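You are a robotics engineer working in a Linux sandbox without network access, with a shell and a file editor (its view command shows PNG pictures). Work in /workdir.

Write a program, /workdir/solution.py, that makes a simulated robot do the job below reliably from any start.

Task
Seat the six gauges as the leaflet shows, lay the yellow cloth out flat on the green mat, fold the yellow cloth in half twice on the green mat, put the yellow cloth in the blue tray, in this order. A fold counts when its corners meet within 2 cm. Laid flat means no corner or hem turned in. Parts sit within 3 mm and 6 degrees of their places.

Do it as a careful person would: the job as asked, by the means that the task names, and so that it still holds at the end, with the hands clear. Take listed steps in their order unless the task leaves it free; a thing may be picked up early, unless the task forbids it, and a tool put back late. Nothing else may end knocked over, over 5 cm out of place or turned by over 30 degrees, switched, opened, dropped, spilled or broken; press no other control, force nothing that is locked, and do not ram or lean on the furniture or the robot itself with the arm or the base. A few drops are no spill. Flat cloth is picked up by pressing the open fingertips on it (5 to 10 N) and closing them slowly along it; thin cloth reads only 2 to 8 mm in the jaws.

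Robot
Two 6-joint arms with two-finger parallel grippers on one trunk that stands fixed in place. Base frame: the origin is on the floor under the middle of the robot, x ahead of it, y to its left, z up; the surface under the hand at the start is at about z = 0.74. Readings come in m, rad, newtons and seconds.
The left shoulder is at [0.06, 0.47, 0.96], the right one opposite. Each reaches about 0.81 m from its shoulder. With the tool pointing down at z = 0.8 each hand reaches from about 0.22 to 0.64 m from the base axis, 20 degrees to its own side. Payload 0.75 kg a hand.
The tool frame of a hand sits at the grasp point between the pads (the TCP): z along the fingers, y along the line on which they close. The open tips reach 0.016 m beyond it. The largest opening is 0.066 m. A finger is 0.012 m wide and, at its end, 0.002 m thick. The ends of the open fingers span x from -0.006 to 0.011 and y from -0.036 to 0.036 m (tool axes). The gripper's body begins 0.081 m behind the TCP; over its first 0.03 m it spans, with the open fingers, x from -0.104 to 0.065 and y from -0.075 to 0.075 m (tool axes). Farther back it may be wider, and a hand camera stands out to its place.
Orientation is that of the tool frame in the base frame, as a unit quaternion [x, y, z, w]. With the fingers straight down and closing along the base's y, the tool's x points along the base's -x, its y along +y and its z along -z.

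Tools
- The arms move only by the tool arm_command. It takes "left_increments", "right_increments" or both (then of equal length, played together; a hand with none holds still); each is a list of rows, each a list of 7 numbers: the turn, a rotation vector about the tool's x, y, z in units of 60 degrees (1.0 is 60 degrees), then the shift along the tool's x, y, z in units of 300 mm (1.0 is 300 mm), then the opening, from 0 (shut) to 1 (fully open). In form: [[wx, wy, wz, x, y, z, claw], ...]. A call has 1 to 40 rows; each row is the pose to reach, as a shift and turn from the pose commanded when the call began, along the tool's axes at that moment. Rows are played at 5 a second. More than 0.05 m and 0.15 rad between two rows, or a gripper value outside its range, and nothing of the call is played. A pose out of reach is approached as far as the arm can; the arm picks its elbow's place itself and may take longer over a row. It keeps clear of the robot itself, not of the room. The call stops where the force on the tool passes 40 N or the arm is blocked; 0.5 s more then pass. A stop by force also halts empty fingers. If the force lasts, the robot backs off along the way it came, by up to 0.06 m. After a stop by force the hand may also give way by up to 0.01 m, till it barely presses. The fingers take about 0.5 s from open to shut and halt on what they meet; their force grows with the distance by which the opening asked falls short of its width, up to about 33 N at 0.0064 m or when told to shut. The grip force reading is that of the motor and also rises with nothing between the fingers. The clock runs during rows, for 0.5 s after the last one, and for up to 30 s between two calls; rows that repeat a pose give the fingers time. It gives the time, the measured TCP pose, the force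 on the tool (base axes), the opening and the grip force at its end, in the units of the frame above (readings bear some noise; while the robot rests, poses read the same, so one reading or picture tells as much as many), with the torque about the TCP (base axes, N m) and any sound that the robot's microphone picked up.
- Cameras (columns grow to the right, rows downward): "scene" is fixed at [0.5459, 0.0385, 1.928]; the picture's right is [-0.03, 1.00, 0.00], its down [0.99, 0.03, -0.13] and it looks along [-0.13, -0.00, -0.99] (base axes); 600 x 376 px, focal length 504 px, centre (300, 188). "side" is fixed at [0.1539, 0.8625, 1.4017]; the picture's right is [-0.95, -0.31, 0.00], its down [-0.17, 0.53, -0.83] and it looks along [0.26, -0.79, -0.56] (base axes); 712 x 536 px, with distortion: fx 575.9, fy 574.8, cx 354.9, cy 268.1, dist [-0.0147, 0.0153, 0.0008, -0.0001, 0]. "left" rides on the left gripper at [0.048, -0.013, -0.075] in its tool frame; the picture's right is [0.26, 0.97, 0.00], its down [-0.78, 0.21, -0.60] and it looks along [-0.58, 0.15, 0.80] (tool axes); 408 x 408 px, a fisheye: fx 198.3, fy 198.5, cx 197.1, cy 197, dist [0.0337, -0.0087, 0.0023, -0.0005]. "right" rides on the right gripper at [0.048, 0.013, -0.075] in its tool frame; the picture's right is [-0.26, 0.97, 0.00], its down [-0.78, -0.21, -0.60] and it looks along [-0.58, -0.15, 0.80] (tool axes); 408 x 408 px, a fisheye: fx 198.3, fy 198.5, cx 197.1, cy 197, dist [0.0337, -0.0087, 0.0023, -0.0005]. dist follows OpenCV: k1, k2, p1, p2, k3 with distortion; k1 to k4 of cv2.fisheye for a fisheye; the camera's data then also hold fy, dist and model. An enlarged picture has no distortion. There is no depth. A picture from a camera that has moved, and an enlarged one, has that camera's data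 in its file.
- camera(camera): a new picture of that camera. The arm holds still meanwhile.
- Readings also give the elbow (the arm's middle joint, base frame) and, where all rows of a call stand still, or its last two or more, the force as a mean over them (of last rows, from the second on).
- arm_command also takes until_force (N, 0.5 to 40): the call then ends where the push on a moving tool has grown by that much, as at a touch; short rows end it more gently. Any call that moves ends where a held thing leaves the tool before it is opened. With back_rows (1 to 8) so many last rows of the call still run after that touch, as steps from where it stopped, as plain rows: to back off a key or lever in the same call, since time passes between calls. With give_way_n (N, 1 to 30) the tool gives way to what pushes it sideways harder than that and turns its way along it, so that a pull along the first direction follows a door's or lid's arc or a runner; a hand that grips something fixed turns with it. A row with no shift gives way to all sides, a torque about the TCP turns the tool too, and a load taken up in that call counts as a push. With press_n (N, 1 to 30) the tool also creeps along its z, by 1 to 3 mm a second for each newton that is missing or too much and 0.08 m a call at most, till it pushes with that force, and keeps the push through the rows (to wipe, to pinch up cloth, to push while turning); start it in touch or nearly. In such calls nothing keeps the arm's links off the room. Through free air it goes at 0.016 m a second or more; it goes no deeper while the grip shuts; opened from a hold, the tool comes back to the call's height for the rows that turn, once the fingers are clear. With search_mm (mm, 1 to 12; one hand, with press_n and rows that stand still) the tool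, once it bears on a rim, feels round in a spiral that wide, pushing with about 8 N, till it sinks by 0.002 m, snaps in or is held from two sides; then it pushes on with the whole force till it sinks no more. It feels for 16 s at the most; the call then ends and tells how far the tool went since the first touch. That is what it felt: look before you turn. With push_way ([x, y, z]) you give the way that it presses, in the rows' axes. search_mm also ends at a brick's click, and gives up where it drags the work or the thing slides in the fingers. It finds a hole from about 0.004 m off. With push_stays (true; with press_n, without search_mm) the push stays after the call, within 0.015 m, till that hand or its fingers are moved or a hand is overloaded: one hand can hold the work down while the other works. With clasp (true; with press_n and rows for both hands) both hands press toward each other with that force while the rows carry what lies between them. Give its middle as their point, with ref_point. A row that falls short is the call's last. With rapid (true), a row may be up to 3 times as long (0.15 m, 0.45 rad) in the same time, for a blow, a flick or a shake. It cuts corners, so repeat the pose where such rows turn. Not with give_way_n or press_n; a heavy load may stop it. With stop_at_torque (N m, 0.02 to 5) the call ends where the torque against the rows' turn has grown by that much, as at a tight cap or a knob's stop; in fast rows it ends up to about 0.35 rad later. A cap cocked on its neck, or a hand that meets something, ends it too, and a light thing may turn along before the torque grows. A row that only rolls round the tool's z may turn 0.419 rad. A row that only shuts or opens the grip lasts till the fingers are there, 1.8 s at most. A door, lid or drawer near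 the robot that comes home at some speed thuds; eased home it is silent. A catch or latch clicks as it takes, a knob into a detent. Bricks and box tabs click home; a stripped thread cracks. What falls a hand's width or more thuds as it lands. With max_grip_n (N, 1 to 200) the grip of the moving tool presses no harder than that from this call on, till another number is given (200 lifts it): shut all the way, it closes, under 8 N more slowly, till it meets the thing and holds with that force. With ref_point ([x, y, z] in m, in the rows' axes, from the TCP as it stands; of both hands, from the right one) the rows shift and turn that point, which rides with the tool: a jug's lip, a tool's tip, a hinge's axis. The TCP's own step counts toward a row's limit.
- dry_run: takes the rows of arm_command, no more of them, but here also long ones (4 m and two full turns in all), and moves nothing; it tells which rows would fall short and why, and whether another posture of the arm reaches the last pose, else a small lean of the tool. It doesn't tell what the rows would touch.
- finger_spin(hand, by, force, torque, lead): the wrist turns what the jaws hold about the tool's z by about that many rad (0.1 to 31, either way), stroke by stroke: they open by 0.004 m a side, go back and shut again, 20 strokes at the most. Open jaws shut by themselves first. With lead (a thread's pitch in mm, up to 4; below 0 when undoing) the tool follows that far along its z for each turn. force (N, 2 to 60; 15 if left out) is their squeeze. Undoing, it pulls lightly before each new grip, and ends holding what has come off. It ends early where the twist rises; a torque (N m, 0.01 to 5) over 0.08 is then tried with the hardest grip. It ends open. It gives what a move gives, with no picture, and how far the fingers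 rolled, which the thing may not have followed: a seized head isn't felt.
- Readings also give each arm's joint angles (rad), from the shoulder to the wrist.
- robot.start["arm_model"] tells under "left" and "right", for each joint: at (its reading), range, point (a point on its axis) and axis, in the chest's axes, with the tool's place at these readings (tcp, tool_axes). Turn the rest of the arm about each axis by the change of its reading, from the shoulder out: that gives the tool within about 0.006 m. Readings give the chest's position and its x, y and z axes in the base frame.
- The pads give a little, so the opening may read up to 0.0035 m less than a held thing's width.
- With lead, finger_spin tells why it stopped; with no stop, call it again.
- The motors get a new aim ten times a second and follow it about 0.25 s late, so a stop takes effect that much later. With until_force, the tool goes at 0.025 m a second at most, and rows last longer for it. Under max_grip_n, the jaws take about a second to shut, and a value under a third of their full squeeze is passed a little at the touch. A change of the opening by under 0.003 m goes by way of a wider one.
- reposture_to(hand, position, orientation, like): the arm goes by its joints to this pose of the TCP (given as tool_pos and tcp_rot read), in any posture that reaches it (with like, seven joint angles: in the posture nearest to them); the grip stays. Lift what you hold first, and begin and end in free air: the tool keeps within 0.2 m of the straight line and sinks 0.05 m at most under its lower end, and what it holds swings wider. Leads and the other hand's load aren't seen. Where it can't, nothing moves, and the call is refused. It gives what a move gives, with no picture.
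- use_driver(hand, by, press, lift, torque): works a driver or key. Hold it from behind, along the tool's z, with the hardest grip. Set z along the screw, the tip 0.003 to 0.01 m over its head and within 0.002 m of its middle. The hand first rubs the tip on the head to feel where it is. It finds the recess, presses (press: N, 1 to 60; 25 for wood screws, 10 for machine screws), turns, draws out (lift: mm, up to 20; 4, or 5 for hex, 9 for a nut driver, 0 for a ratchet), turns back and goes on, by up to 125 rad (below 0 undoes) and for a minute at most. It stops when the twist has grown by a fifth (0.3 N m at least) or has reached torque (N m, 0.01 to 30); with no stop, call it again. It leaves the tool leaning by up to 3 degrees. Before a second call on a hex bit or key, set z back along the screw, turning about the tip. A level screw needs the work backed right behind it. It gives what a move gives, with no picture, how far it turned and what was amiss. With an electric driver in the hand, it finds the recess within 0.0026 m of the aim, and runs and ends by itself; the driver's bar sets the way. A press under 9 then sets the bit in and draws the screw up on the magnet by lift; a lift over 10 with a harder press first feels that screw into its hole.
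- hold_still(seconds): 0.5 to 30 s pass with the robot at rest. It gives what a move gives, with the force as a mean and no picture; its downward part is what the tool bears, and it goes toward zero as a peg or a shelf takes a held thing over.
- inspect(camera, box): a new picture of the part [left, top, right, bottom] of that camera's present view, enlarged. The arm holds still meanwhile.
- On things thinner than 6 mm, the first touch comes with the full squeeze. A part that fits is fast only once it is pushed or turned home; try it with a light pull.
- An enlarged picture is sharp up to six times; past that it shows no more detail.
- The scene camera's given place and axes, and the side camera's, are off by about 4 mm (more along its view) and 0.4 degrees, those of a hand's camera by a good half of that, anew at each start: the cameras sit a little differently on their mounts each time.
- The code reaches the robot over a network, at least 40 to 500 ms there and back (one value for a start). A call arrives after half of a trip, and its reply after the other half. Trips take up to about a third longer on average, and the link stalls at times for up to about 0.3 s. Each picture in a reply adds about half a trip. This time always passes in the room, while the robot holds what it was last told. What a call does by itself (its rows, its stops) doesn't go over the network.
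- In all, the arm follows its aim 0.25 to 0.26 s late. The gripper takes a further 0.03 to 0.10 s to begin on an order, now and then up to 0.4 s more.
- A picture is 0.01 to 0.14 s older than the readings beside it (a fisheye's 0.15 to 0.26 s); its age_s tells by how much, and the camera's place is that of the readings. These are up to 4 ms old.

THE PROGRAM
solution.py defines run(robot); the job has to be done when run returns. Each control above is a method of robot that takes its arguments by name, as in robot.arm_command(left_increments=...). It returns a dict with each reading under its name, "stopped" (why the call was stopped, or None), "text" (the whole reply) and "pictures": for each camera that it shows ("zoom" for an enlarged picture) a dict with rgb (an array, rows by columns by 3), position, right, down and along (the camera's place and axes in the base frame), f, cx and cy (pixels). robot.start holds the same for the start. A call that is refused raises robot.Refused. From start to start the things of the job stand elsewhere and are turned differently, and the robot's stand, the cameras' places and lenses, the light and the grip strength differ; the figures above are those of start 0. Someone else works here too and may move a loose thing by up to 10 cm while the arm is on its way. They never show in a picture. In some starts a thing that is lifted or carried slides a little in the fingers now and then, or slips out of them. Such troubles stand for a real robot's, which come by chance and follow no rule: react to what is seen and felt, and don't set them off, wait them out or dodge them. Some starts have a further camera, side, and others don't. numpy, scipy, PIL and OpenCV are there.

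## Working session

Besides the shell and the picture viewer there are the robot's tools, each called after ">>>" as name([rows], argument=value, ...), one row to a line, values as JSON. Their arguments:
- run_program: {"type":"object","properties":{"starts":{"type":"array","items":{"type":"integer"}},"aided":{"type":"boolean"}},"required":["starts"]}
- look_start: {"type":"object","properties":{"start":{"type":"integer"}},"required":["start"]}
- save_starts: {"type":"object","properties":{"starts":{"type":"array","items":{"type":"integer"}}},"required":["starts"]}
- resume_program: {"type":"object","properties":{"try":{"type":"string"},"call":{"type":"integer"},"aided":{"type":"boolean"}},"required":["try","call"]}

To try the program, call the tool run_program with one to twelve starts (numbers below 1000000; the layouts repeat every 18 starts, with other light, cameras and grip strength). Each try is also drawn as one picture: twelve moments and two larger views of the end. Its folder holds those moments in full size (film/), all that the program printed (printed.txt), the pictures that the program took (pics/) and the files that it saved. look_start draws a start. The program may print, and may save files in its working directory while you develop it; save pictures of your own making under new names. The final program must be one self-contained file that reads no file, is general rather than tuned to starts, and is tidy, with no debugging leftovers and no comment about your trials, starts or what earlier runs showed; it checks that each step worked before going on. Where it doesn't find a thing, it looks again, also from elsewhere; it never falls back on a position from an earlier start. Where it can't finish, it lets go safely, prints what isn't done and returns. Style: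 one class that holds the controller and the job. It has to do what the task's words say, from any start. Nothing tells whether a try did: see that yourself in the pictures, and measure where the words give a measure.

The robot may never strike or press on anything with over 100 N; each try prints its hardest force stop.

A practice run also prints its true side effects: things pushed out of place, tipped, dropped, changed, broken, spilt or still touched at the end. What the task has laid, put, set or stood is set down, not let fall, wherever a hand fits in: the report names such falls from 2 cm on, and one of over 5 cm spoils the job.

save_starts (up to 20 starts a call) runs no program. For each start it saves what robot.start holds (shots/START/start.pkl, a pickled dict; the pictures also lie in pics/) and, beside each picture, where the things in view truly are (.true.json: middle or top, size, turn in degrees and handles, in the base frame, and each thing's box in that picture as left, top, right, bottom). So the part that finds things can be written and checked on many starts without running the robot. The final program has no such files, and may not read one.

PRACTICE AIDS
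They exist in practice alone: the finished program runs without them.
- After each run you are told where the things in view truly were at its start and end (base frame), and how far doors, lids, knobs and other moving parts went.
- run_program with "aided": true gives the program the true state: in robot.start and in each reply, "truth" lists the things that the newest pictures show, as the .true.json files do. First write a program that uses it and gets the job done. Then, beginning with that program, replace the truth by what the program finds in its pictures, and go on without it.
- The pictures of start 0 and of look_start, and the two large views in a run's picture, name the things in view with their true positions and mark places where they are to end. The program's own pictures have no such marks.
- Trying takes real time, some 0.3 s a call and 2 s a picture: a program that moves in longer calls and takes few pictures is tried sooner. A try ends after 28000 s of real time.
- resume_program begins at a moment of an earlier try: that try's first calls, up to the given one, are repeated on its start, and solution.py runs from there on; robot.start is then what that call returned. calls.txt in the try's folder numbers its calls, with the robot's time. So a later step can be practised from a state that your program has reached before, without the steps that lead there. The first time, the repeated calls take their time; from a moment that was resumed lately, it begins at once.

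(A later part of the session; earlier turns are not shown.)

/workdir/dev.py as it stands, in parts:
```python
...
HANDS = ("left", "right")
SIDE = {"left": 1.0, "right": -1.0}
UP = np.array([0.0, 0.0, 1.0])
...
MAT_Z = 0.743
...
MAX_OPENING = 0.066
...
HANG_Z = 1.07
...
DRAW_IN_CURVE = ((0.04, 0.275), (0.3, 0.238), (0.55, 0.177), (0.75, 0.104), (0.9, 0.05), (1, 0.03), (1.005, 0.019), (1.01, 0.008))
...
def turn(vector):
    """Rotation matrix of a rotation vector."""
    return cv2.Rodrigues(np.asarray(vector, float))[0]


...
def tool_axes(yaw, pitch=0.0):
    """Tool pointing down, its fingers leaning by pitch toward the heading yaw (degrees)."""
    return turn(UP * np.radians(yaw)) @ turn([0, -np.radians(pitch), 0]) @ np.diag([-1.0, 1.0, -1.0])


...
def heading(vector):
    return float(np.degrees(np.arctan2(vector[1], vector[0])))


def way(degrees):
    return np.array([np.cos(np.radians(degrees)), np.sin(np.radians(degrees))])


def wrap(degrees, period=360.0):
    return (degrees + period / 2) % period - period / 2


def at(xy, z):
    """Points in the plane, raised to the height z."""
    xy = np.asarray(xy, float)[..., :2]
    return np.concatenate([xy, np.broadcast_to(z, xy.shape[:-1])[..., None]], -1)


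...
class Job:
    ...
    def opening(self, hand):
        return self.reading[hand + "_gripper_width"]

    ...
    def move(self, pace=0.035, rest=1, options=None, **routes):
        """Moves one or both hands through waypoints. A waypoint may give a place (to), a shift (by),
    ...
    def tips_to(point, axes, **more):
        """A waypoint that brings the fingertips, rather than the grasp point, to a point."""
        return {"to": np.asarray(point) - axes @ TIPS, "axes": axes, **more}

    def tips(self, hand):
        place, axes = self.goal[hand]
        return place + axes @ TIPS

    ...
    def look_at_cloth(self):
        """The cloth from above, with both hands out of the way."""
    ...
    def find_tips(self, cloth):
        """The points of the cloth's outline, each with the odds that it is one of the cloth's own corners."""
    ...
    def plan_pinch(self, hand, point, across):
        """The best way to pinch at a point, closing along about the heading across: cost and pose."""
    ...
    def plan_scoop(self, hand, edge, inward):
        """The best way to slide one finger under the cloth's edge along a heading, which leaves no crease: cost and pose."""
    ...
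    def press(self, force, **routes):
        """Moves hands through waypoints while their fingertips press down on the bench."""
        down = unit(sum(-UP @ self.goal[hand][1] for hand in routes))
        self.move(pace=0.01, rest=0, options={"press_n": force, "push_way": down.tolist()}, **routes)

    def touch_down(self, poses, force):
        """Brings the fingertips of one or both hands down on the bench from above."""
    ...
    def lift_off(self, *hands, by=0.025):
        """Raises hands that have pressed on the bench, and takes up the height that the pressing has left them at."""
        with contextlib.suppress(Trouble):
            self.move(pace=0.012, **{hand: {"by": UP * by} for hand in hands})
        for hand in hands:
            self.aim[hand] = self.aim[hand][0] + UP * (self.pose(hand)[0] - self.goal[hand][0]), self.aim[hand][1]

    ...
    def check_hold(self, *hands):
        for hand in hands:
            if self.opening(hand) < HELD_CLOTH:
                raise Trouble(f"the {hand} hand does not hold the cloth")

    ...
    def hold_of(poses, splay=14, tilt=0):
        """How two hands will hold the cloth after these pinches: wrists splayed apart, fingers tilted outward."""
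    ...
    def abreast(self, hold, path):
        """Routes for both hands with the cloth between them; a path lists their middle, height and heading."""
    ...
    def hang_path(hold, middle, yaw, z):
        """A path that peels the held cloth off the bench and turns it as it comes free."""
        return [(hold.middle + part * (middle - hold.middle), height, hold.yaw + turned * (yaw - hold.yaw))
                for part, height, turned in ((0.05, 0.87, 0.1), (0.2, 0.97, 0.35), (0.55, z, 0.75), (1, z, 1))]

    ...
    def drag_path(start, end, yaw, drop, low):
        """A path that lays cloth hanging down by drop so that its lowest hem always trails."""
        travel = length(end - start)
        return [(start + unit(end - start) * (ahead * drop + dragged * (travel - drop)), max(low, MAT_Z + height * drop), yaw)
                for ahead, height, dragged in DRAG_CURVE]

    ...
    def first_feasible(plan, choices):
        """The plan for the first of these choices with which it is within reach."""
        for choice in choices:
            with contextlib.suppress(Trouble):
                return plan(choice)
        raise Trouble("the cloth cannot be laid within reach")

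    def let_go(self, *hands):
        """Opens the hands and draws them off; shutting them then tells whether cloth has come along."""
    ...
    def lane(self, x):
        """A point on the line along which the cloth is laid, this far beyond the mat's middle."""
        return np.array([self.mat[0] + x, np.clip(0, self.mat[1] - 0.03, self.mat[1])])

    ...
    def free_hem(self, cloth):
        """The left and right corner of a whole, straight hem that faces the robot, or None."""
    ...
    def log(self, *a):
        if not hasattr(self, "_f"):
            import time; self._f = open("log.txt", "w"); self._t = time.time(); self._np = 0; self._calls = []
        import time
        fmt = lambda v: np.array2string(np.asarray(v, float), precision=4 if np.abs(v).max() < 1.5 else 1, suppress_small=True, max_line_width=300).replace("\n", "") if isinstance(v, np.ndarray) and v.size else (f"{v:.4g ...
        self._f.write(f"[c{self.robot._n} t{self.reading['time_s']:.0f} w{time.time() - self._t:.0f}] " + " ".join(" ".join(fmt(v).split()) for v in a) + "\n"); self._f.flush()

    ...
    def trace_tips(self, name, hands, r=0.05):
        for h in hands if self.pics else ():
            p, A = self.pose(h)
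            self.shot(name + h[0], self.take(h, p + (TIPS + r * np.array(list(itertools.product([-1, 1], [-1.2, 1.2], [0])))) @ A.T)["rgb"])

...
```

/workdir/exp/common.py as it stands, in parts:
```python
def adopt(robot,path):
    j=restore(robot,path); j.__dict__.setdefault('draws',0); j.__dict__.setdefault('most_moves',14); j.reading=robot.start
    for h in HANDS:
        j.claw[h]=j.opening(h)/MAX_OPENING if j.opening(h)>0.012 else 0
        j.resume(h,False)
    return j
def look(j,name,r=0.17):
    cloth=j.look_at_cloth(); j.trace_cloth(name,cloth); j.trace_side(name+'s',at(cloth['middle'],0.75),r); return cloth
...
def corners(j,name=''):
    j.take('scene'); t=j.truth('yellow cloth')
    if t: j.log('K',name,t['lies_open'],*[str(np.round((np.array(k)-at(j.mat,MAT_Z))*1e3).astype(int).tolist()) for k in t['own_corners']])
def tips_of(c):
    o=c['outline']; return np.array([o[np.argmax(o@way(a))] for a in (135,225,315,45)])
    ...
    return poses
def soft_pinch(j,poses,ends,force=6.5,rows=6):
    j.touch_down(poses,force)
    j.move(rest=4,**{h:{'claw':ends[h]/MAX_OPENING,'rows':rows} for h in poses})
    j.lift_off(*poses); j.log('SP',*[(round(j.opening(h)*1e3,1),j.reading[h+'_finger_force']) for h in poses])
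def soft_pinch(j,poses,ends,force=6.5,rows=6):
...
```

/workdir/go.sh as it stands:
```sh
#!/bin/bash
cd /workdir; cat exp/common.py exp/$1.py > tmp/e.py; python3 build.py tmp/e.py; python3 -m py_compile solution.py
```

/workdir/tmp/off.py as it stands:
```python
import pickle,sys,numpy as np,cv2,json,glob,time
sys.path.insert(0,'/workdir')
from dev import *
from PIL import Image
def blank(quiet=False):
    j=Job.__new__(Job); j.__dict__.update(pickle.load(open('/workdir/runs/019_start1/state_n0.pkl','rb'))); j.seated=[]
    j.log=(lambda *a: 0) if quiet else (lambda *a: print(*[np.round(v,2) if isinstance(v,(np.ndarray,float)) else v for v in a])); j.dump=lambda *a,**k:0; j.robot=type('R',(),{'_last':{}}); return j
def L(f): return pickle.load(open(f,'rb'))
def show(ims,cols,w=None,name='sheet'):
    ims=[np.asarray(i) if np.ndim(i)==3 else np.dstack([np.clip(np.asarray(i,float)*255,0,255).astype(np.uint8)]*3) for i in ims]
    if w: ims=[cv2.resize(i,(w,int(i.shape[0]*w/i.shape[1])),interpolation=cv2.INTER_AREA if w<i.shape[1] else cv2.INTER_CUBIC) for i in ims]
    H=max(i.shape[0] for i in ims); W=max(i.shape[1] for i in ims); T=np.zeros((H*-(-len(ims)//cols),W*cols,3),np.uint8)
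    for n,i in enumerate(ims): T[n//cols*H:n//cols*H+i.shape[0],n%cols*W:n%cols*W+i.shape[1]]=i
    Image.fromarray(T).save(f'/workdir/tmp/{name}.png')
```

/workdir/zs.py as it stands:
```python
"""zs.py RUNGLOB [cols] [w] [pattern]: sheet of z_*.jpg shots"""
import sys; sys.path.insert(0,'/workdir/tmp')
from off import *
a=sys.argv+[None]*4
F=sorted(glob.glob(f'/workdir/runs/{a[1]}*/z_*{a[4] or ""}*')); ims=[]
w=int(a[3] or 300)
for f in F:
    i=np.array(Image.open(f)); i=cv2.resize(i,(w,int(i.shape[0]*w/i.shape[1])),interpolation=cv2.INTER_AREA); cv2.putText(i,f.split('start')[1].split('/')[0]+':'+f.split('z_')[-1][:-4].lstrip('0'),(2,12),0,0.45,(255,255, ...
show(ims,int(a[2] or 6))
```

View /workdir/tmp/sheet.png

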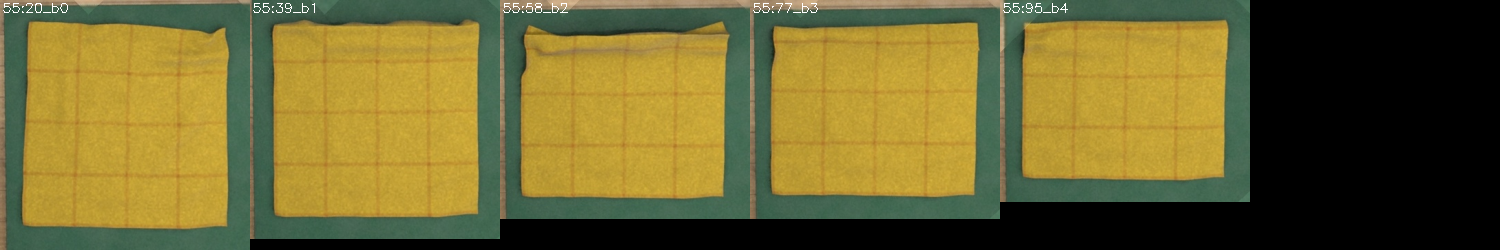

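```bash
cd /workdir && cat >> exp/common.py <<'EOF'
def cycle(j,k,out=False,depth=0.035,op=0.05,side=0.014,across=0,slack=0.004,tilt=0,splay=0,high=0.008,grip=2,name='d',force=6.5):
    yaw=wrap(heading(k[0]-k[1])-90); poses={}
    for h,c in zip(HANDS,k):
        u=way(yaw-SIDE[h]*across); v=way(yaw-SIDE[h]*(across+90))*{0:1,45:0,90:-1}[across]
        poses[h]=dict(j.plan_pinch(h,c+(depth-op/2)*u+side*v,heading(u))[1],claw=op/MAX_OPENING)
    inset={0:side,45:depth*0.6,90:depth}[across]
    hold=j.hold_of(poses,splay,tilt)._replace(span=0.296-2*inset-slack)
    def plan(far):
        if out:
            start=j.lane(max(-0.2,far-0.31))
            return j.abreast(hold,j.hang_path(hold,start,0,HANG_Z)),j.abreast(hold,j.drag_path(start,j.lane(far),0,0.265,MAT_Z+high))
        start,end=j.lane(far),j.lane(max(-0.145,far-0.305,0.325-j.mat[0]))
        lay=[(start+gone*(end-start),MAT_Z+max(height,high),0) for gone,height in DRAW_IN_CURVE]
        return j.abreast(hold,j.hang_path(hold,start,0,HANG_Z)),j.abreast(hold,lay)
    hang,lay=j.first_feasible(plan,np.arange(0.14 if out else 0.17,0.08,-0.015))
    soft_pinch(j,poses,{h:grip for h in HANDS},force=force); j.trace_tips(name+'p',HANDS,0.04)
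    try:
        j.move(pace=0.035,rest=3,**hang)
        j.log('HG',*[(round(j.opening(h)*1e3,1),j.reading[h+'_finger_force']) for h in poses])
        j.move(pace=0.022,**lay); j.trace_tips(name+'l',HANDS,0.04)
    except Trouble as t: j.log('T',t)
    j.let_go(*HANDS)
def series(j,variants,reset=dict(out=True)):
    c=j.look_at_cloth()
    for i,v in enumerate(variants):
        for r in (0,1):
            c['tips']=j.find_tips(c); k=j.free_hem(c) or tips_of(c)[:2]
            j.log('V',i,r,v if not r else reset)
            cycle(j,k,name='d%d'%i,**(v if not r else dict(v,**reset)))
            c=look(j,'b%d%s'%(i,'r'*r)); corners(j)
            if c['area']<0.05: return
            if c['area']>0.955*0.09 or v.get('out'): break
EOF
cat > exp/e35.py <<'EOF'
def run(robot):
    j=adopt(robot,'/workdir/runs/078_start55/state_b1.pkl')
    series(j,[dict(depth=0.035,high=0.015),dict(depth=0.022,op=0.04,high=0.012),dict(depth=0.04,across=45,high=0.012),dict(depth=0.035,across=90,high=0.012),dict(depth=0.028,op=0.04,high=0.012)])
EOF
./go.sh e35; cat > cy.sh <<'EOF'
#!/bin/bash
cd /workdir; for d in runs/$1*; do grep " V \| K  \| SP \| T \| HG " $d/log.txt | cut -d']' -f2- | cut -c1-150 | tr -d '\n' | sed 's/ V /\nV /g' | sed "s/'//g;s/, /,/g"; echo; done
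EOF
chmod +x cy.sh; grep "CLOTH b1" runs/078_start55/log.txt
```

```text
[c39 t535 w111] CLOTH b1 area 0.9853 rect [301.1 301.5] -1 mid [-0.002 -0.0268]
```

>>> resume_program(try="078_start55", call=290, aided=true)

```text
start 55: the program ran to its end; ended at 641 s after 53 calls; force stops 0; side effects: none; picture: runs/080_start55/film.png
truly, at the start (base frame, m): green plug gauge middle [0.341, 0.231, 0.778], turned -74.0 degrees; orange plug gauge middle [0.33, 0.326, 0.778], turned -102.0 degrees; blue plug gauge middle [0.43, 0.564, 0.778], turned 67.0 degrees; black plug gauge middle [0.47, 0.445, 0.778], turned -1.0 degrees; small ring gauge middle [0.372, 0.417, 0.748], turned -155.0 degrees; large ring gauge middle [0.526, 0.507, 0.75], turned 5.0 degrees; yellow cloth middle [0.414, -0.378, 0.759], its own corners [[0.354, -0.329, 0.765], [0.393, -0.428, 0.742], [0.354, -0.422, 0.741], [0.449, -0.274, 0.741]], 19% lying open; green mat top [0.511, 0.02, 0.743], turned 90.0 degrees; cloth tray top [0.636, -0.315, 0.744], turned -90.0 degrees; gauge stand middle [0.586, 0.355, 0.762], turned -90.0 degrees; blue tray middle [0.636, -0.315, 0.755], turned -90.0 degrees
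truly, at the end (base frame, m): green plug gauge middle [0.614, 0.43, 0.792], turned 6.0 degrees; orange plug gauge middle [0.615, 0.382, 0.792], turned -141.0 degrees; blue plug gauge middle [0.616, 0.331, 0.792], turned 80.0 degrees; black plug gauge middle [0.617, 0.279, 0.792], turned -47.0 degrees; small ring gauge middle [0.56, 0.4, 0.778], turned -152.0 degrees; large ring gauge middle [0.561, 0.308, 0.78], turned -27.0 degrees; yellow cloth middle [0.567, 0.127, 0.759], its own corners [[0.633, 0.158, 0.774], [0.572, 0.041, 0.765], [0.641, 0.208, 0.748], [0.378, 0.136, 0.761]], 40% lying open; green mat top [0.511, 0.02, 0.743], turned 90.0 degrees; cloth tray top [0.636, -0.315, 0.744], turned -90.0 degrees
```

```bash
cd /workdir && ./cy.sh 080; python3 zs.py 080 6 250
```

```text
V 0 0 {depth: 0.035,high: 0.015} SP (2.6,9.6) (3.3,9.1) HG (2.6,9.3) (3.0,8.5) K  0.95 [100,-199,2] [-154,-162,3] [-143,109,24] [135,94,1]
V 0 1 {out: True} SP (3.3,3.1) (4.0,3.3) HG (3.3,2.7) (4.0,2.8) K  0.8 [-62,-190,1] [141,-168,7] [133,107,25] [-85,101,1]
V 1 0 {depth: 0.022,op: 0.04,high: 0.012} SP (1.3,12.8) (0.0,0.0) HG (1.3,12.1) (0.0,0.0) K  0.4 [125,133,31] [64,16,22] [133,183,5] [-130,111,18]
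```

View /workdir/tmp/sheet.png

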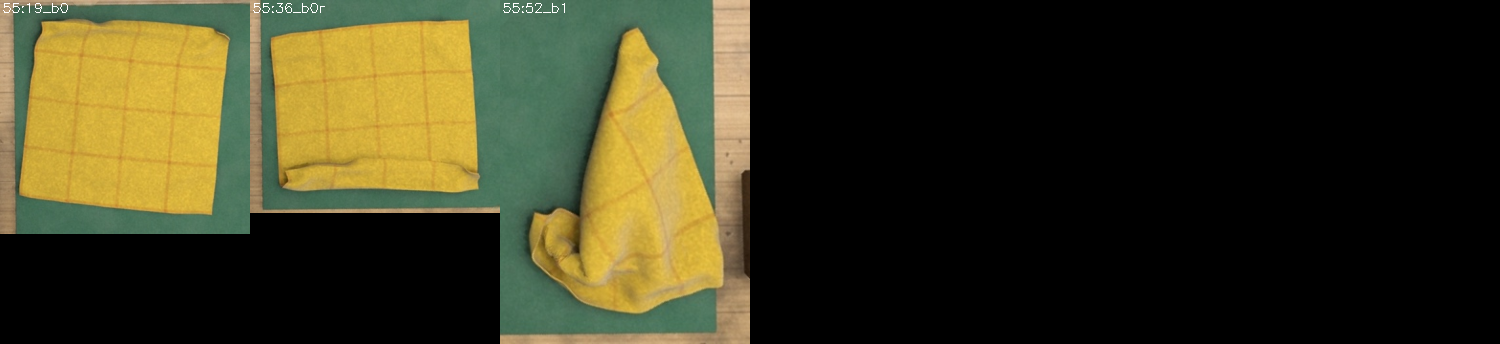

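```bash
cd /workdir && python3 - <<'EOF'
s=open('exp/common.py').read()
s=s[:s.index("def soft_pinch")]+'''
def soft_pinch(j,poses,grip=2,force=6.5,rows=6):
    scoop='slide' in poses['left']
    j.touch_down(poses,3 if scoop else force)
    def rd(n): j.log(n,*[(round(j.opening(h)*1e3,1),j.reading[h+'_finger_force']) for h in poses])
    if scoop:
        j.move(rest=1,**{h:[{'by':b,'rows':2} for b in p['hop']] for h,p in poses.items()}); j.trace_tips('slid',HANDS,0.04)
    with contextlib.suppress(Trouble): j.move(rest=2,options={'max_grip_n':200},**{h:{'claw':0.0035/MAX_OPENING,'rows':rows,'by':p.get('sweep',0.0)} for h,p in poses.items()})
    rd('s1'); ends={h:0 if j.opening(h)<0.0065 else 0.0035/MAX_OPENING for h in poses}
    j.claw.update(ends)
    with contextlib.suppress(Trouble): j.move(rest=3,options={'max_grip_n':grip},**{h:{'claw':ends[h]} for h in poses})
    j.claw.update(ends); rd('s2')
    j.lift_off(*poses); j.claw.update(ends); rd('SP')
    if any(ends.values()):
        with contextlib.suppress(Trouble): j.move(rest=3,**{h:{'claw':0 if j.opening(h)<0.0065 else ends[h]} for h in poses})
        rd('SP')
    j.check_hold(*poses)
def cycle(j,k,out=False,depth=0.035,op=0.05,side=0.014,across=0,slack=0.004,tilt=0,splay=0,high=0.008,grip=2,name='d',force=6.5,hop=None,back=0.0):
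    yaw=wrap(heading(k[0]-k[1])-90); poses={}
    for h,c in zip(HANDS,k):
        u=way(yaw-SIDE[h]*across); v=way(yaw-SIDE[h]*(across+90))*{0:1,45:0,90:-1}[across]
        if hop:
            p=poses[h]=j.plan_scoop(h,c+side*v,heading(u))[1]; p['hop']=[at(u*a,b) for a,b in hop]
        else: poses[h]=dict(j.plan_pinch(h,c+(depth-op/2)*u+side*v,heading(u))[1],claw=op/MAX_OPENING)
    inset={0:side,45:depth*0.6,90:depth}[across]
    hold=j.hold_of(poses,splay,tilt)._replace(span=0.296-2*inset-slack)
    def plan(far):
        if out:
            start=j.lane(max(-0.2,far-0.31))
            return j.abreast(hold,j.hang_path(hold,start,0,HANG_Z)),j.abreast(hold,j.drag_path(start,j.lane(far),0,0.265,MAT_Z+high))
        start,end=j.lane(far),j.lane(max(-0.145+max(0,depth-0.035),far-0.305,0.325-j.mat[0]))
        lay=[(start+gone*(end-start),MAT_Z+max(height,high),0) for gone,height in DRAW_IN_CURVE]
        if back: lay[-1]=(lay[-1][0]+[back,0],*lay[-1][1:])
        return j.abreast(hold,j.hang_path(hold,start,0,HANG_Z)),j.abreast(hold,lay)
    hang,lay=j.first_feasible(plan,np.arange(0.14 if out else 0.17,0.08,-0.015))
    try:
        soft_pinch(j,poses,grip,force); j.trace_tips(name+'p',HANDS,0.04)
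        j.move(pace=0.035,rest=3,**hang)
        j.log('HG',*[(round(j.opening(h)*1e3,1),j.reading[h+'_finger_force']) for h in poses])
        j.move(pace=0.022,**lay); j.trace_tips(name+'l',HANDS,0.04)
    except Trouble as t: j.log('T',t)
    j.move(rest=0,options={'max_grip_n':200},**{h:{'claw':0.3} for h in HANDS})
    j.let_go(*HANDS)
def series(j,variants,reset=dict(out=True,depth=0.05,high=0.03)):
    c=j.look_at_cloth()
    for i,v in enumerate(variants):
        for r in (0,1):
            c['tips']=j.find_tips(c); k=j.free_hem(c) or tips_of(c)[:2]
            j.log('V',i,r,v if not r else reset)
            try: cycle(j,k,name='d%d'%i,**(v if not r else reset))
            except Trouble as t: j.log('T',t); return
            c=look(j,'b%d%s'%(i,'r'*r)); corners(j)
            if c['area']<0.05: return
            if c['area']>0.96*0.09 or v.get('out'): break
'''
open('exp/common.py','w').write(s)
EOF
cat > exp/e35.py <<'EOF'
def run(robot):
    j=adopt(robot,'/workdir/runs/078_start55/state_b1.pkl')
    H=[(0.012,0),(0.008,0.016),(0.012,-0.008)]
    series(j,[dict(hop=H,tilt=40),dict(hop=H,tilt=40),dict(depth=0.06,tilt=0,high=0.006,back=0.01),dict(depth=0.055,across=45,high=0.008),dict(depth=0.045,across=90,high=0.008),dict(hop=H,tilt=40)])
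EOF
./go.sh e35
```

```text
(no output)
```

>>> resume_program(try="078_start55", call=290, aided=true)

```text
start 55: the program ran to its end; ended at 699 s after 91 calls; force stops 0; side effects: none; picture: runs/081_start55/film.png
truly, at the start (base frame, m): green plug gauge middle [0.341, 0.231, 0.778], turned -74.0 degrees; orange plug gauge middle [0.33, 0.326, 0.778], turned -102.0 degrees; blue plug gauge middle [0.43, 0.564, 0.778], turned 67.0 degrees; black plug gauge middle [0.47, 0.445, 0.778], turned -1.0 degrees; small ring gauge middle [0.372, 0.417, 0.748], turned -155.0 degrees; large ring gauge middle [0.526, 0.507, 0.75], turned 5.0 degrees; yellow cloth middle [0.414, -0.378, 0.759], its own corners [[0.354, -0.329, 0.765], [0.393, -0.428, 0.742], [0.354, -0.422, 0.741], [0.449, -0.274, 0.741]], 19% lying open; green mat top [0.511, 0.02, 0.743], turned 90.0 degrees; cloth tray top [0.636, -0.315, 0.744], turned -90.0 degrees; gauge stand middle [0.586, 0.355, 0.762], turned -90.0 degrees; blue tray middle [0.636, -0.315, 0.755], turned -90.0 degrees
truly, at the end (base frame, m): green plug gauge middle [0.614, 0.43, 0.792], turned 6.0 degrees; orange plug gauge middle [0.615, 0.382, 0.792], turned -141.0 degrees; blue plug gauge middle [0.616, 0.331, 0.792], turned 80.0 degrees; black plug gauge middle [0.617, 0.279, 0.792], turned -47.0 degrees; small ring gauge middle [0.56, 0.4, 0.778], turned -152.0 degrees; large ring gauge middle [0.561, 0.308, 0.78], turned -27.0 degrees; yellow cloth middle [0.538, -0.115, 0.756], its own corners [[0.373, -0.132, 0.755], [0.618, -0.082, 0.781], [0.64, -0.05, 0.744], [0.59, -0.202, 0.761]], 33% lying open; green mat top [0.511, 0.02, 0.743], turned 90.0 degrees; cloth tray top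 [0.636, -0.315, 0.744], turned -90.0 degrees
```

```bash
cd /workdir && ./cy.sh 081; python3 zs.py 081 6 250; grep " s[12] " runs/081*/log.txt | cut -d']' -f2 | tr -d '\n'
```

```text
V 0 0 {hop: [(0.012,0),(0.008,0.016),(0.012,-0.008)],tilt: 40} SP (0.0,12.8) (0.0,13.1) T the left hand does not hold the cloth K  0.99 [136,-186,3] [-131,-165,1] [-135,117,12] [154,108,1]
V 1 0 {hop: [(0.012,0),(0.008,0.016),(0.012,-0.008)],tilt: 40} SP (2.3,3.0) (0.0,14.1) T the right hand does not hold the cloth K  0.98 [136,-186,3] [-128,-161,1] [-135,119,6] [154,108,1]
V 2 0 {depth: 0.06,tilt: 0,high: 0.006,back: 0.01} SP (19.1,0.1) (16.5,0.1) SP (3.6,0.0) (4.0,0.1) HG (3.6,0.0) (4.0,0.0) K  0.91 [136,-185,3] [-105,-162,1] [-115,116,4] [147,110,1]
V 2 1 {out: True,depth: 0.05,high: 0.03} SP (3.0,3.1) (4.3,2.9) HG (3.3,4.1) (4.0,2.4) K  0.78 [-39,-184,2] [143,-180,9] [141,107,3] [-56,108,1]
V 3 0 {depth: 0.055,across: 45,high: 0.008} SP (9.2,1.1) (3.0,1.0) SP (2.0,0.0) (2.6,3.0) HG (2.0,0.0) (2.6,2.8) K  0.33 [-135,-157,12] [110,-107,38] [132,-75,1] [82,-227,18]
 s1 (4.0, 0.1) (4.0, 0.1) s2 (0.0, 12.8) (0.0, 12.8) s1 (3.6, 0.1) (3.6, 0.0) s2 (2.3, 3.2) (0.0, 14.8) s1 (34.3, 0.1) (33.7, 0.1) s2 (29.7, 2.0) (27.7, 2.2) s1 (3.6, 0.8) (4.6, 3.6) s2 (3.0, 3.2) (4.6, 3.5) s1 (26.1, 0.0) (28.7, 0.1) s2 (18.2, 2.3) (7.3, 0.0)
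```

View /workdir/tmp/sheet.png

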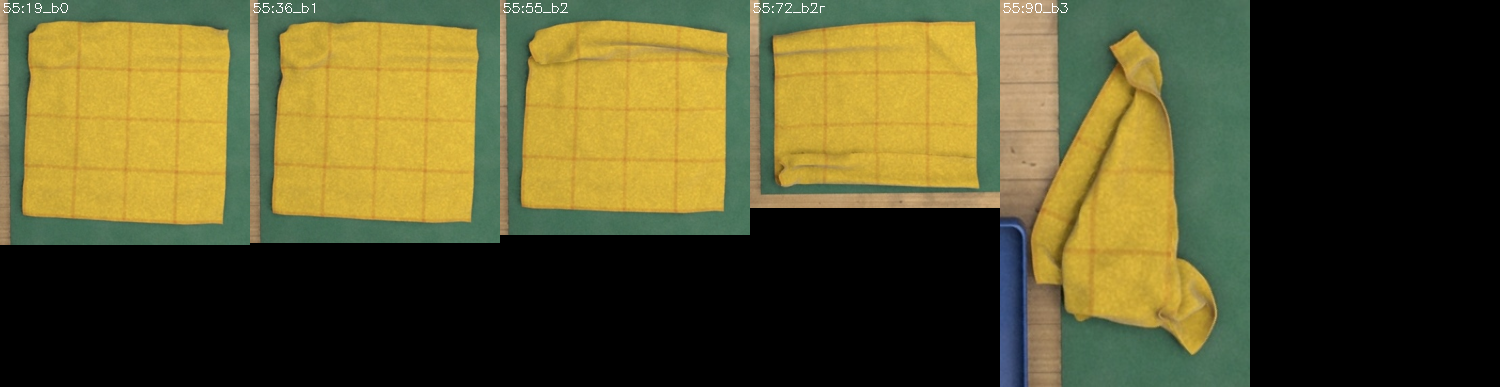

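```bash
cd /workdir && cat >> exp/common.py <<'EOF'
def shut(j,hands,to,rows=1,rest=2,limit=200,by={}):
    for i in range(4):
        try:
            j.move(rest=rest,options={'max_grip_n':limit},**{h:{'claw':to/MAX_OPENING,'rows':rows,'by':by.get(h,0.0) if i==0 else 0.0} for h in hands}); break
        except Trouble as t: j.log('t',str(t)[:60]); rows=2
    j.claw.update({h:to/MAX_OPENING for h in hands})
def arch_cycle(j,k,name='d',depth=0.034,op=0.05,end=0.024,inset=0.012,slide=0.024,tilt=36,span=0.27,high=0.004,lift=0.004):
    yaw=wrap(heading(k[0]-k[1])-90); X,Y=way(yaw),way(yaw+90)
    def rd(n): j.log(n,*[(round(j.opening(h)*1e3,1),j.reading[h+'_finger_force']) for h in HANDS])
    arches={h:dict(j.plan_pinch(h,c+depth*X-SIDE[h]*inset*Y,yaw)[1],claw=op/MAX_OPENING) for h,c in zip(HANDS,k)}
    j.touch_down(arches,6.5)
    shut(j,HANDS,end,rows=5,by={h:at(X*(op-end)/2,0) for h in HANDS}); rd('s0')
    mids={h:j.tips(h)[:2] for h in HANDS}; j.log('mid',*[mids[h]-c for h,c in zip(HANDS,k)])
    j.lift_off(*HANDS,by=0.05); j.trace_tips(name+'a',HANDS,0.05)
    poses={}
    for h,c in zip(HANDS,k):
        ahead=at(-SIDE[h]*Y,0); axes=turn(np.cross(ahead,UP)*np.radians(tilt))@tool_axes(yaw); half=axes[:,1]*np.sign(axes[2,1])*0.02
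        edge=c+((mids[h]-c)@X)*X
        poses[h]=j.tips_to(at(edge,MAT_Z+0.001)-0.008*ahead+half,axes,claw=0.04/MAX_OPENING,slide=slide*ahead,sweep=-0.8*half+UP*lift)
    j.touch_down(poses,3); j.trace_tips(name+'b',HANDS,0.04)
    j.move(rest=2,**{h:{'by':p['slide'],'rows':4} for h,p in poses.items()}); j.trace_tips(name+'c',HANDS,0.04)
    shut(j,HANDS,0.0035,rows=5,by={h:p['sweep'] for h,p in poses.items()}); rd('s1')
    shut(j,HANDS,0,limit=3); j.lift_off(*HANDS); rd('SP'); j.trace_tips(name+'e',HANDS,0.04)
    hold=j.hold_of(poses,tilt,0)._replace(span=span)
    def plan(far):
        start,end=j.lane(far),j.lane(max(-0.125,far-0.29,0.335-j.mat[0]))
        lay=[(start+gone*(end-start),MAT_Z+max(height,high),0) for gone,height in ((0.04,0.26),(0.3,0.225),(0.55,0.165),(0.75,0.095),(0.9,0.04),(1,0.015),(1.01,0.0))]
        return j.abreast(hold,j.hang_path(hold,start,0,HANG_Z)),j.abreast(hold,lay)
    hang,lay=j.first_feasible(plan,np.arange(0.16,0.08,-0.015))
    try:
        j.check_hold(*HANDS)
        j.move(pace=0.035,rest=3,**hang); rd('HG')
        j.move(pace=0.022,**lay); j.trace_tips(name+'l',HANDS,0.04)
    except Trouble as t: j.log('T',t)
    j.move(rest=0,options={'max_grip_n':200},**{h:{'claw':0.1} for h in HANDS})
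    j.let_go(*HANDS)
EOF
cat > exp/e36.py <<'EOF'
def run(robot):
    j=adopt(robot,'/workdir/runs/078_start55/state_b1.pkl')
    c=j.look_at_cloth()
    for i in range(3):
        j.pics=i==0; j.log('V',i)
        arch_cycle(j,tips_of(c)[:2],'d%d'%i); j.pics=False
        c=look(j,'b%d'%i); corners(j)
        if c['area']<0.075: break
EOF
./go.sh e36
```

```text
(no output)
```

>>> resume_program(try="078_start55", call=290, aided=true)

```text
start 55: the program ran to its end; ended at 638 s after 65 calls; force stops 0; side effects: none; picture: runs/082_start55/film.png
truly, at the start (base frame, m): green plug gauge middle [0.341, 0.231, 0.778], turned -74.0 degrees; orange plug gauge middle [0.33, 0.326, 0.778], turned -102.0 degrees; blue plug gauge middle [0.43, 0.564, 0.778], turned 67.0 degrees; black plug gauge middle [0.47, 0.445, 0.778], turned -1.0 degrees; small ring gauge middle [0.372, 0.417, 0.748], turned -155.0 degrees; large ring gauge middle [0.526, 0.507, 0.75], turned 5.0 degrees; yellow cloth middle [0.414, -0.378, 0.759], its own corners [[0.354, -0.329, 0.765], [0.393, -0.428, 0.742], [0.354, -0.422, 0.741], [0.449, -0.274, 0.741]], 19% lying open; green mat top [0.511, 0.02, 0.743], turned 90.0 degrees; cloth tray top [0.636, -0.315, 0.744], turned -90.0 degrees; gauge stand middle [0.586, 0.355, 0.762], turned -90.0 degrees; blue tray middle [0.636, -0.315, 0.755], turned -90.0 degrees
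truly, at the end (base frame, m): green plug gauge middle [0.614, 0.43, 0.792], turned 6.0 degrees; orange plug gauge middle [0.615, 0.382, 0.792], turned -141.0 degrees; blue plug gauge middle [0.616, 0.331, 0.792], turned 80.0 degrees; black plug gauge middle [0.617, 0.279, 0.792], turned -47.0 degrees; small ring gauge middle [0.56, 0.4, 0.778], turned -152.0 degrees; large ring gauge middle [0.561, 0.308, 0.78], turned -27.0 degrees; yellow cloth middle [0.457, -0.024, 0.747], its own corners [[0.564, -0.194, 0.745], [0.381, -0.128, 0.753], [0.341, 0.142, 0.744], [0.612, 0.096, 0.746]], 83% lying open; green mat top [0.511, 0.02, 0.743], turned 90.0 degrees; cloth tray top [0.636, -0.315, 0.744], turned -90.0 degrees
```

```bash
cd /workdir && ./cy.sh 082; python3 zs.py 082 6 250; grep " s[012] \| mid \| t " runs/082*/log.txt | grep -v CLOTH| cut -d']' -f2- | tr -d '\n'
```

```text
V 0 SP (2.6,2.9) (11.9,3.2) HG (2.6,3.3) (11.9,2.9) K  0.9 [87,-181,5] [-151,-168,8] [-165,115,1] [109,109,2]
V 1 SP (2.6,3.2) (2.6,3.2) HG (3.0,3.4) (3.6,2.2) K  0.83 [56,-219,2] [-127,-153,10] [-167,117,1] [104,71,3]
 s0 (24.1, 0.0) (22.4, 0.1) mid [ 0.0473 -0.0109] [0.0467 0.0131] s1 (4.3, 2.5) (9.6, 16.0) s0 (23.1, 0.0) (23.8, 2.0) mid [ 0.0473 -0.0106] [0.0466 0.0134] s1 (3.3, 1.5) (4.3, 2.6)
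```

View /workdir/tmp/sheet.png

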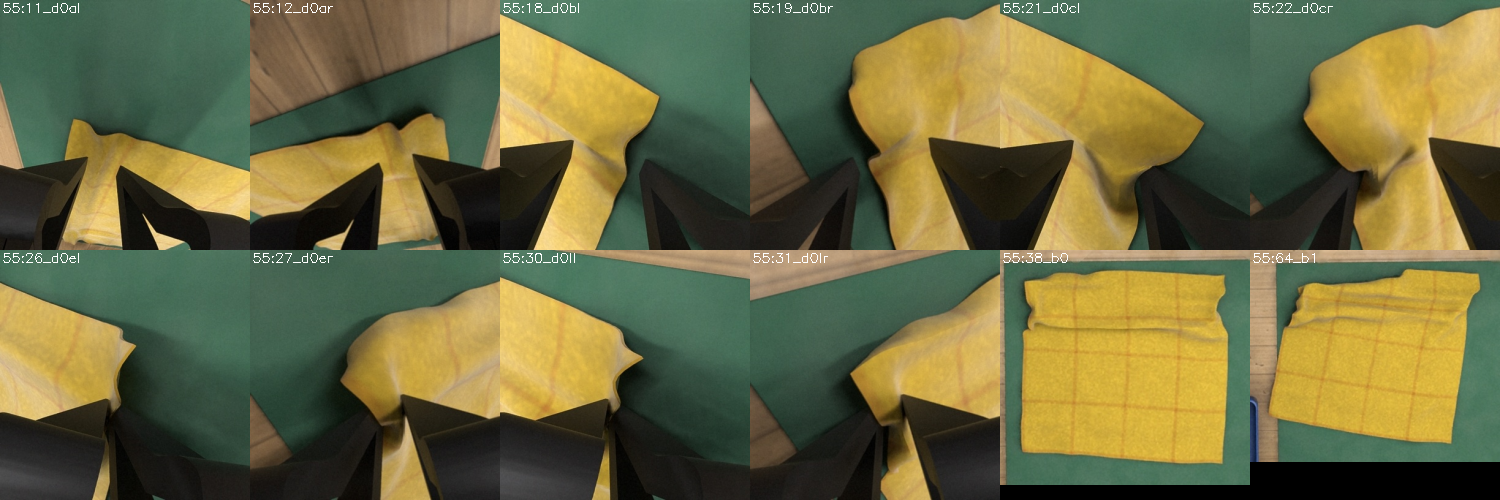

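```bash
cd /workdir && cat >> exp/common.py <<'EOF'
def soft_pinch(j,poses,grip=2.5,force=6.5,rows=6):
    j.touch_down(poses,force)
    def rd(n): j.log(n,*[(round(j.opening(h)*1e3,1),j.reading[h+'_finger_force']) for h in poses])
    shut(j,poses,0.0035,rows=rows,limit=10); rd('s1')
    shut(j,poses,0,limit=grip); rd('s2')
    j.lift_off(*poses); rd('SP')
    j.check_hold(*poses)
EOF
cat > exp/e35.py <<'EOF'
def run(robot):
    j=adopt(robot,'/workdir/runs/078_start55/state_b1.pkl')
    series(j,[dict(across=90,splay=25,tilt=25,slack=-0.03),dict(tilt=40,slack=0.025),dict(across=90,splay=25,tilt=25,slack=-0.03),dict(tilt=40,slack=0.025),dict(tilt=40,slack=0.015,depth=0.03),dict(tilt=40,slack=0.015,depth=0.03)],reset=dict(out=True,depth=0.07,high=0.04,slack=0.015))
EOF
./go.sh e35
```

```text
(no output)
```

>>> resume_program(try="078_start55", call=290, aided=true)

```text
start 55: the program ran to its end; ended at 565 s after 19 calls; force stops 0; side effects: none; picture: runs/083_start55/film.png
truly, at the start (base frame, m): green plug gauge middle [0.341, 0.231, 0.778], turned -74.0 degrees; orange plug gauge middle [0.33, 0.326, 0.778], turned -102.0 degrees; blue plug gauge middle [0.43, 0.564, 0.778], turned 67.0 degrees; black plug gauge middle [0.47, 0.445, 0.778], turned -1.0 degrees; small ring gauge middle [0.372, 0.417, 0.748], turned -155.0 degrees; large ring gauge middle [0.526, 0.507, 0.75], turned 5.0 degrees; yellow cloth middle [0.414, -0.378, 0.759], its own corners [[0.354, -0.329, 0.765], [0.393, -0.428, 0.742], [0.354, -0.422, 0.741], [0.449, -0.274, 0.741]], 19% lying open; green mat top [0.511, 0.02, 0.743], turned 90.0 degrees; cloth tray top [0.636, -0.315, 0.744], turned -90.0 degrees; gauge stand middle [0.586, 0.355,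 0.762], turned -90.0 degrees; blue tray middle [0.636, -0.315, 0.755], turned -90.0 degrees
truly, at the end (base frame, m): green plug gauge middle [0.614, 0.43, 0.792], turned 6.0 degrees; orange plug gauge middle [0.615, 0.382, 0.792], turned -141.0 degrees; blue plug gauge middle [0.616, 0.331, 0.792], turned 80.0 degrees; black plug gauge middle [0.617, 0.279, 0.792], turned -47.0 degrees; small ring gauge middle [0.56, 0.4, 0.778], turned -152.0 degrees; large ring gauge middle [0.561, 0.308, 0.78], turned -27.0 degrees; yellow cloth middle [0.539, 0.122, 0.76], its own corners [[0.531, 0.101, 0.744], [0.514, 0.128, 0.751], [0.529, 0.099, 0.787], [0.596, 0.189, 0.766]], 25% lying open; green mat top [0.511, 0.02, 0.743], turned 90.0 degrees; cloth tray top [0.636, -0.315, 0.744], turned -90.0 degrees
```

```bash
cd /workdir && ./cy.sh 083; grep " s[012] \| t " runs/083*/log.txt | grep -v CLOTH| cut -d']' -f2- | tr -d '\n'; grep "  mv" runs/083*/log.txt | cut -c1-220 | sed -n 4,12p
```

```text
V 0 0 {across: 90,splay: 25,tilt: 25,slack: -0.03} SP (3.3,7.5) (11.2,9.6) T stopped in row 14 (right hand): the held thing left the tool; the commanded pose is now the measured one K  0.25 [23,76,1] [6,103,8] [21,74,44] [88,164,23]
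 s1 (4.0, 8.4) (10.9, 9.4) s2 (3.6, 8.4) (10.9, 8.5)
```

```bash
cd /workdir && sed -i "s/shut(j,poses,0.0035,rows=rows,limit=10)/shut(j,poses,0.0038,rows=rows,limit=200)/" exp/common.py && sed -i 's/slack=-0.03/slack=0.0/g' exp/e35.py && ./go.sh e35
```

```text
(no output)
```

>>> resume_program(try="078_start55", call=290, aided=true)

```text
start 55: the program ran to its end; ended at 610 s after 40 calls; force stops 0; side effects: none; picture: runs/084_start55/film.png
truly, at the start (base frame, m): green plug gauge middle [0.341, 0.231, 0.778], turned -74.0 degrees; orange plug gauge middle [0.33, 0.326, 0.778], turned -102.0 degrees; blue plug gauge middle [0.43, 0.564, 0.778], turned 67.0 degrees; black plug gauge middle [0.47, 0.445, 0.778], turned -1.0 degrees; small ring gauge middle [0.372, 0.417, 0.748], turned -155.0 degrees; large ring gauge middle [0.526, 0.507, 0.75], turned 5.0 degrees; yellow cloth middle [0.414, -0.378, 0.759], its own corners [[0.354, -0.329, 0.765], [0.393, -0.428, 0.742], [0.354, -0.422, 0.741], [0.449, -0.274, 0.741]], 19% lying open; green mat top [0.511, 0.02, 0.743], turned 90.0 degrees; cloth tray top [0.636, -0.315, 0.744], turned -90.0 degrees; gauge stand middle [0.586, 0.355, 0.762], turned -90.0 degrees; blue tray middle [0.636, -0.315, 0.755], turned -90.0 degrees
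truly, at the end (base frame, m): green plug gauge middle [0.614, 0.43, 0.792], turned 6.0 degrees; orange plug gauge middle [0.615, 0.382, 0.792], turned -141.0 degrees; blue plug gauge middle [0.616, 0.331, 0.792], turned 80.0 degrees; black plug gauge middle [0.617, 0.279, 0.792], turned -47.0 degrees; small ring gauge middle [0.56, 0.4, 0.778], turned -152.0 degrees; large ring gauge middle [0.561, 0.308, 0.78], turned -27.0 degrees; yellow cloth middle [0.578, -0.003, 0.746], its own corners [[0.451, -0.152, 0.744], [0.63, -0.141, 0.747], [0.644, 0.147, 0.748], [0.439, 0.137, 0.744]], 80% lying open; green mat top [0.511, 0.02, 0.743], turned 90.0 degrees; cloth tray top [0.636, -0.315, 0.744], turned -90.0 degrees
```

```bash
cd /workdir && ./cy.sh 084; python3 zs.py 084 6 280
```

```text
V 0 0 {across: 90,splay: 25,tilt: 25,slack: 0.0} SP (4.0,2.5) (11.6,2.3) HG (2.6,3.2) (11.2,1.8) K  0.93 [121,-183,3] [-150,-154,1] [-146,87,1] [143,111,1]
V 0 1 {out: True,depth: 0.07,high: 0.04,slack: 0.015} SP (2.6,3.1) (2.6,3.5) HG (2.6,3.2) (2.6,3.5) K  0.8 [-57,-177,1] [122,-166,4] [136,122,5] [-69,112,1]
V 1 0 {tilt: 40,slack: 0.025} T the cloth cannot be laid within reach
```

View /workdir/tmp/sheet.png

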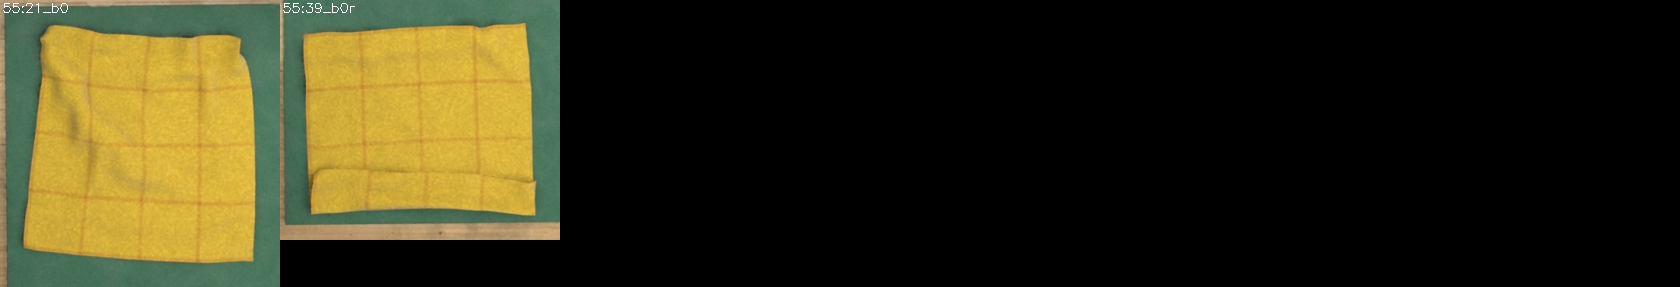

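```bash
cd /workdir && cat >> exp/common.py <<'EOF'
def unpinch(j,k,foot=0.015,op=0.05,side=0.016,tilt=0,slack=0.002,force=3,pull=0.035,back=0.008,name='u',wide=0.06):
    yaw=wrap(heading(k[0]-k[1])-90); X=np.array([1.,0])
    poses={h:dict(j.plan_pinch(h,c+(foot+op/2)*way(yaw)-SIDE[h]*side*way(yaw+90),yaw)[1],claw=op/MAX_OPENING) for h,c in zip(HANDS,k)}
    hold=j.hold_of(poses,10,tilt)._replace(span=0.297-2*side-slack); drop=0.3-foot-op
    def plan(far):
        start,end=j.lane(far),j.lane(max(-0.16,0.31-j.mat[0])+foot+wide/2+pull-back)
        h0=foot+0.015
        lay=[(start+a*(end-start),MAT_Z+h0+(drop-h0)*b,0) for a,b in ((0.04,1.03),(0.3,0.82),(0.55,0.55),(0.75,0.27),(0.9,0.06),(1,0))]
        down=[(end+back*a*X,MAT_Z+h0*b,0) for a,b in ((0.1,0.75),(0.6,0.45),(1,0.15))]
        return j.abreast(hold,j.hang_path(hold,start,0,HANG_Z-0.02)),j.abreast(hold,lay),j.abreast(hold,down)
    hang,lay,down=j.first_feasible(plan,np.arange(0.17,0.08,-0.015))
    try:
        soft_pinch(j,poses)
        j.move(pace=0.035,rest=3,**hang)
        j.move(pace=0.022,**lay); j.trace_tips(name+'a',HANDS,0.045)
        j.move(pace=0.008,**down)
        j.press(force,**{h:{'rows':5} for h in HANDS}); j.trace_tips(name+'b',HANDS,0.045)
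        j.move(rest=0,options={'max_grip_n':200},**{h:{'claw':0.008/MAX_OPENING} for h in HANDS})
        j.press(force,**{h:{'rows':8,'claw':wide/MAX_OPENING,'by':[-pull,0.004*SIDE[h],0]} for h in HANDS}); j.trace_tips(name+'c',HANDS,0.045)
        j.lift_off(*HANDS,by=0.06)
    except Trouble as t: j.log('T',t); j.let_go(*HANDS)
EOF
cat > exp/e37.py <<'EOF'
def run(robot):
    j=adopt(robot,'/workdir/runs/078_start55/state_b1.pkl')
    c=j.look_at_cloth()
    for i in range(4):
        j.pics=i==0; j.log('V',i)
        unpinch(j,tips_of(c)[:2],name='d%d'%i); j.pics=False
        c=look(j,'b%d'%i); corners(j)
        if c['area']<0.075: break
EOF
./go.sh e37
```

```text
(no output)
```

>>> resume_program(try="078_start55", call=290, aided=true)

```text
start 55: the program ran to its end; ended at 617 s after 51 calls; force stops 0; side effects: none; picture: runs/085_start55/film.png
truly, at the start (base frame, m): green plug gauge middle [0.341, 0.231, 0.778], turned -74.0 degrees; orange plug gauge middle [0.33, 0.326, 0.778], turned -102.0 degrees; blue plug gauge middle [0.43, 0.564, 0.778], turned 67.0 degrees; black plug gauge middle [0.47, 0.445, 0.778], turned -1.0 degrees; small ring gauge middle [0.372, 0.417, 0.748], turned -155.0 degrees; large ring gauge middle [0.526, 0.507, 0.75], turned 5.0 degrees; yellow cloth middle [0.414, -0.378, 0.759], its own corners [[0.354, -0.329, 0.765], [0.393, -0.428, 0.742], [0.354, -0.422, 0.741], [0.449, -0.274, 0.741]], 19% lying open; green mat top [0.511, 0.02, 0.743], turned 90.0 degrees; cloth tray top [0.636, -0.315, 0.744], turned -90.0 degrees; gauge stand middle [0.586, 0.355, 0.762], turned -90.0 degrees; blue tray middle [0.636, -0.315, 0.755], turned -90.0 degrees
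truly, at the end (base frame, m): green plug gauge middle [0.614, 0.43, 0.792], turned 6.0 degrees; orange plug gauge middle [0.615, 0.382, 0.792], turned -141.0 degrees; blue plug gauge middle [0.616, 0.331, 0.792], turned 80.0 degrees; black plug gauge middle [0.617, 0.279, 0.792], turned -47.0 degrees; small ring gauge middle [0.56, 0.4, 0.778], turned -152.0 degrees; large ring gauge middle [0.561, 0.308, 0.78], turned -27.0 degrees; yellow cloth middle [0.489, 0.01, 0.748], its own corners [[0.638, -0.112, 0.745], [0.432, -0.146, 0.752], [0.435, 0.142, 0.744], [0.574, 0.172, 0.744]], 68% lying open; green mat top [0.511, 0.02, 0.743], turned 90.0 degrees; cloth tray top [0.636, -0.315, 0.744], turned -90.0 degrees
```

```bash
cd /workdir && ./cy.sh 085; python3 zs.py 085 4 300
```

```text
V 0 SP (3.0,3.5) (12.5,3.7) K  0.88 [136,-186,3] [-127,-170,3] [-102,100,12] [153,108,1]
V 1 SP (3.6,1.4) (3.0,1.2) K  0.68 [130,-137,2] [-76,-171,9] [-73,117,1] [66,147,1]
```

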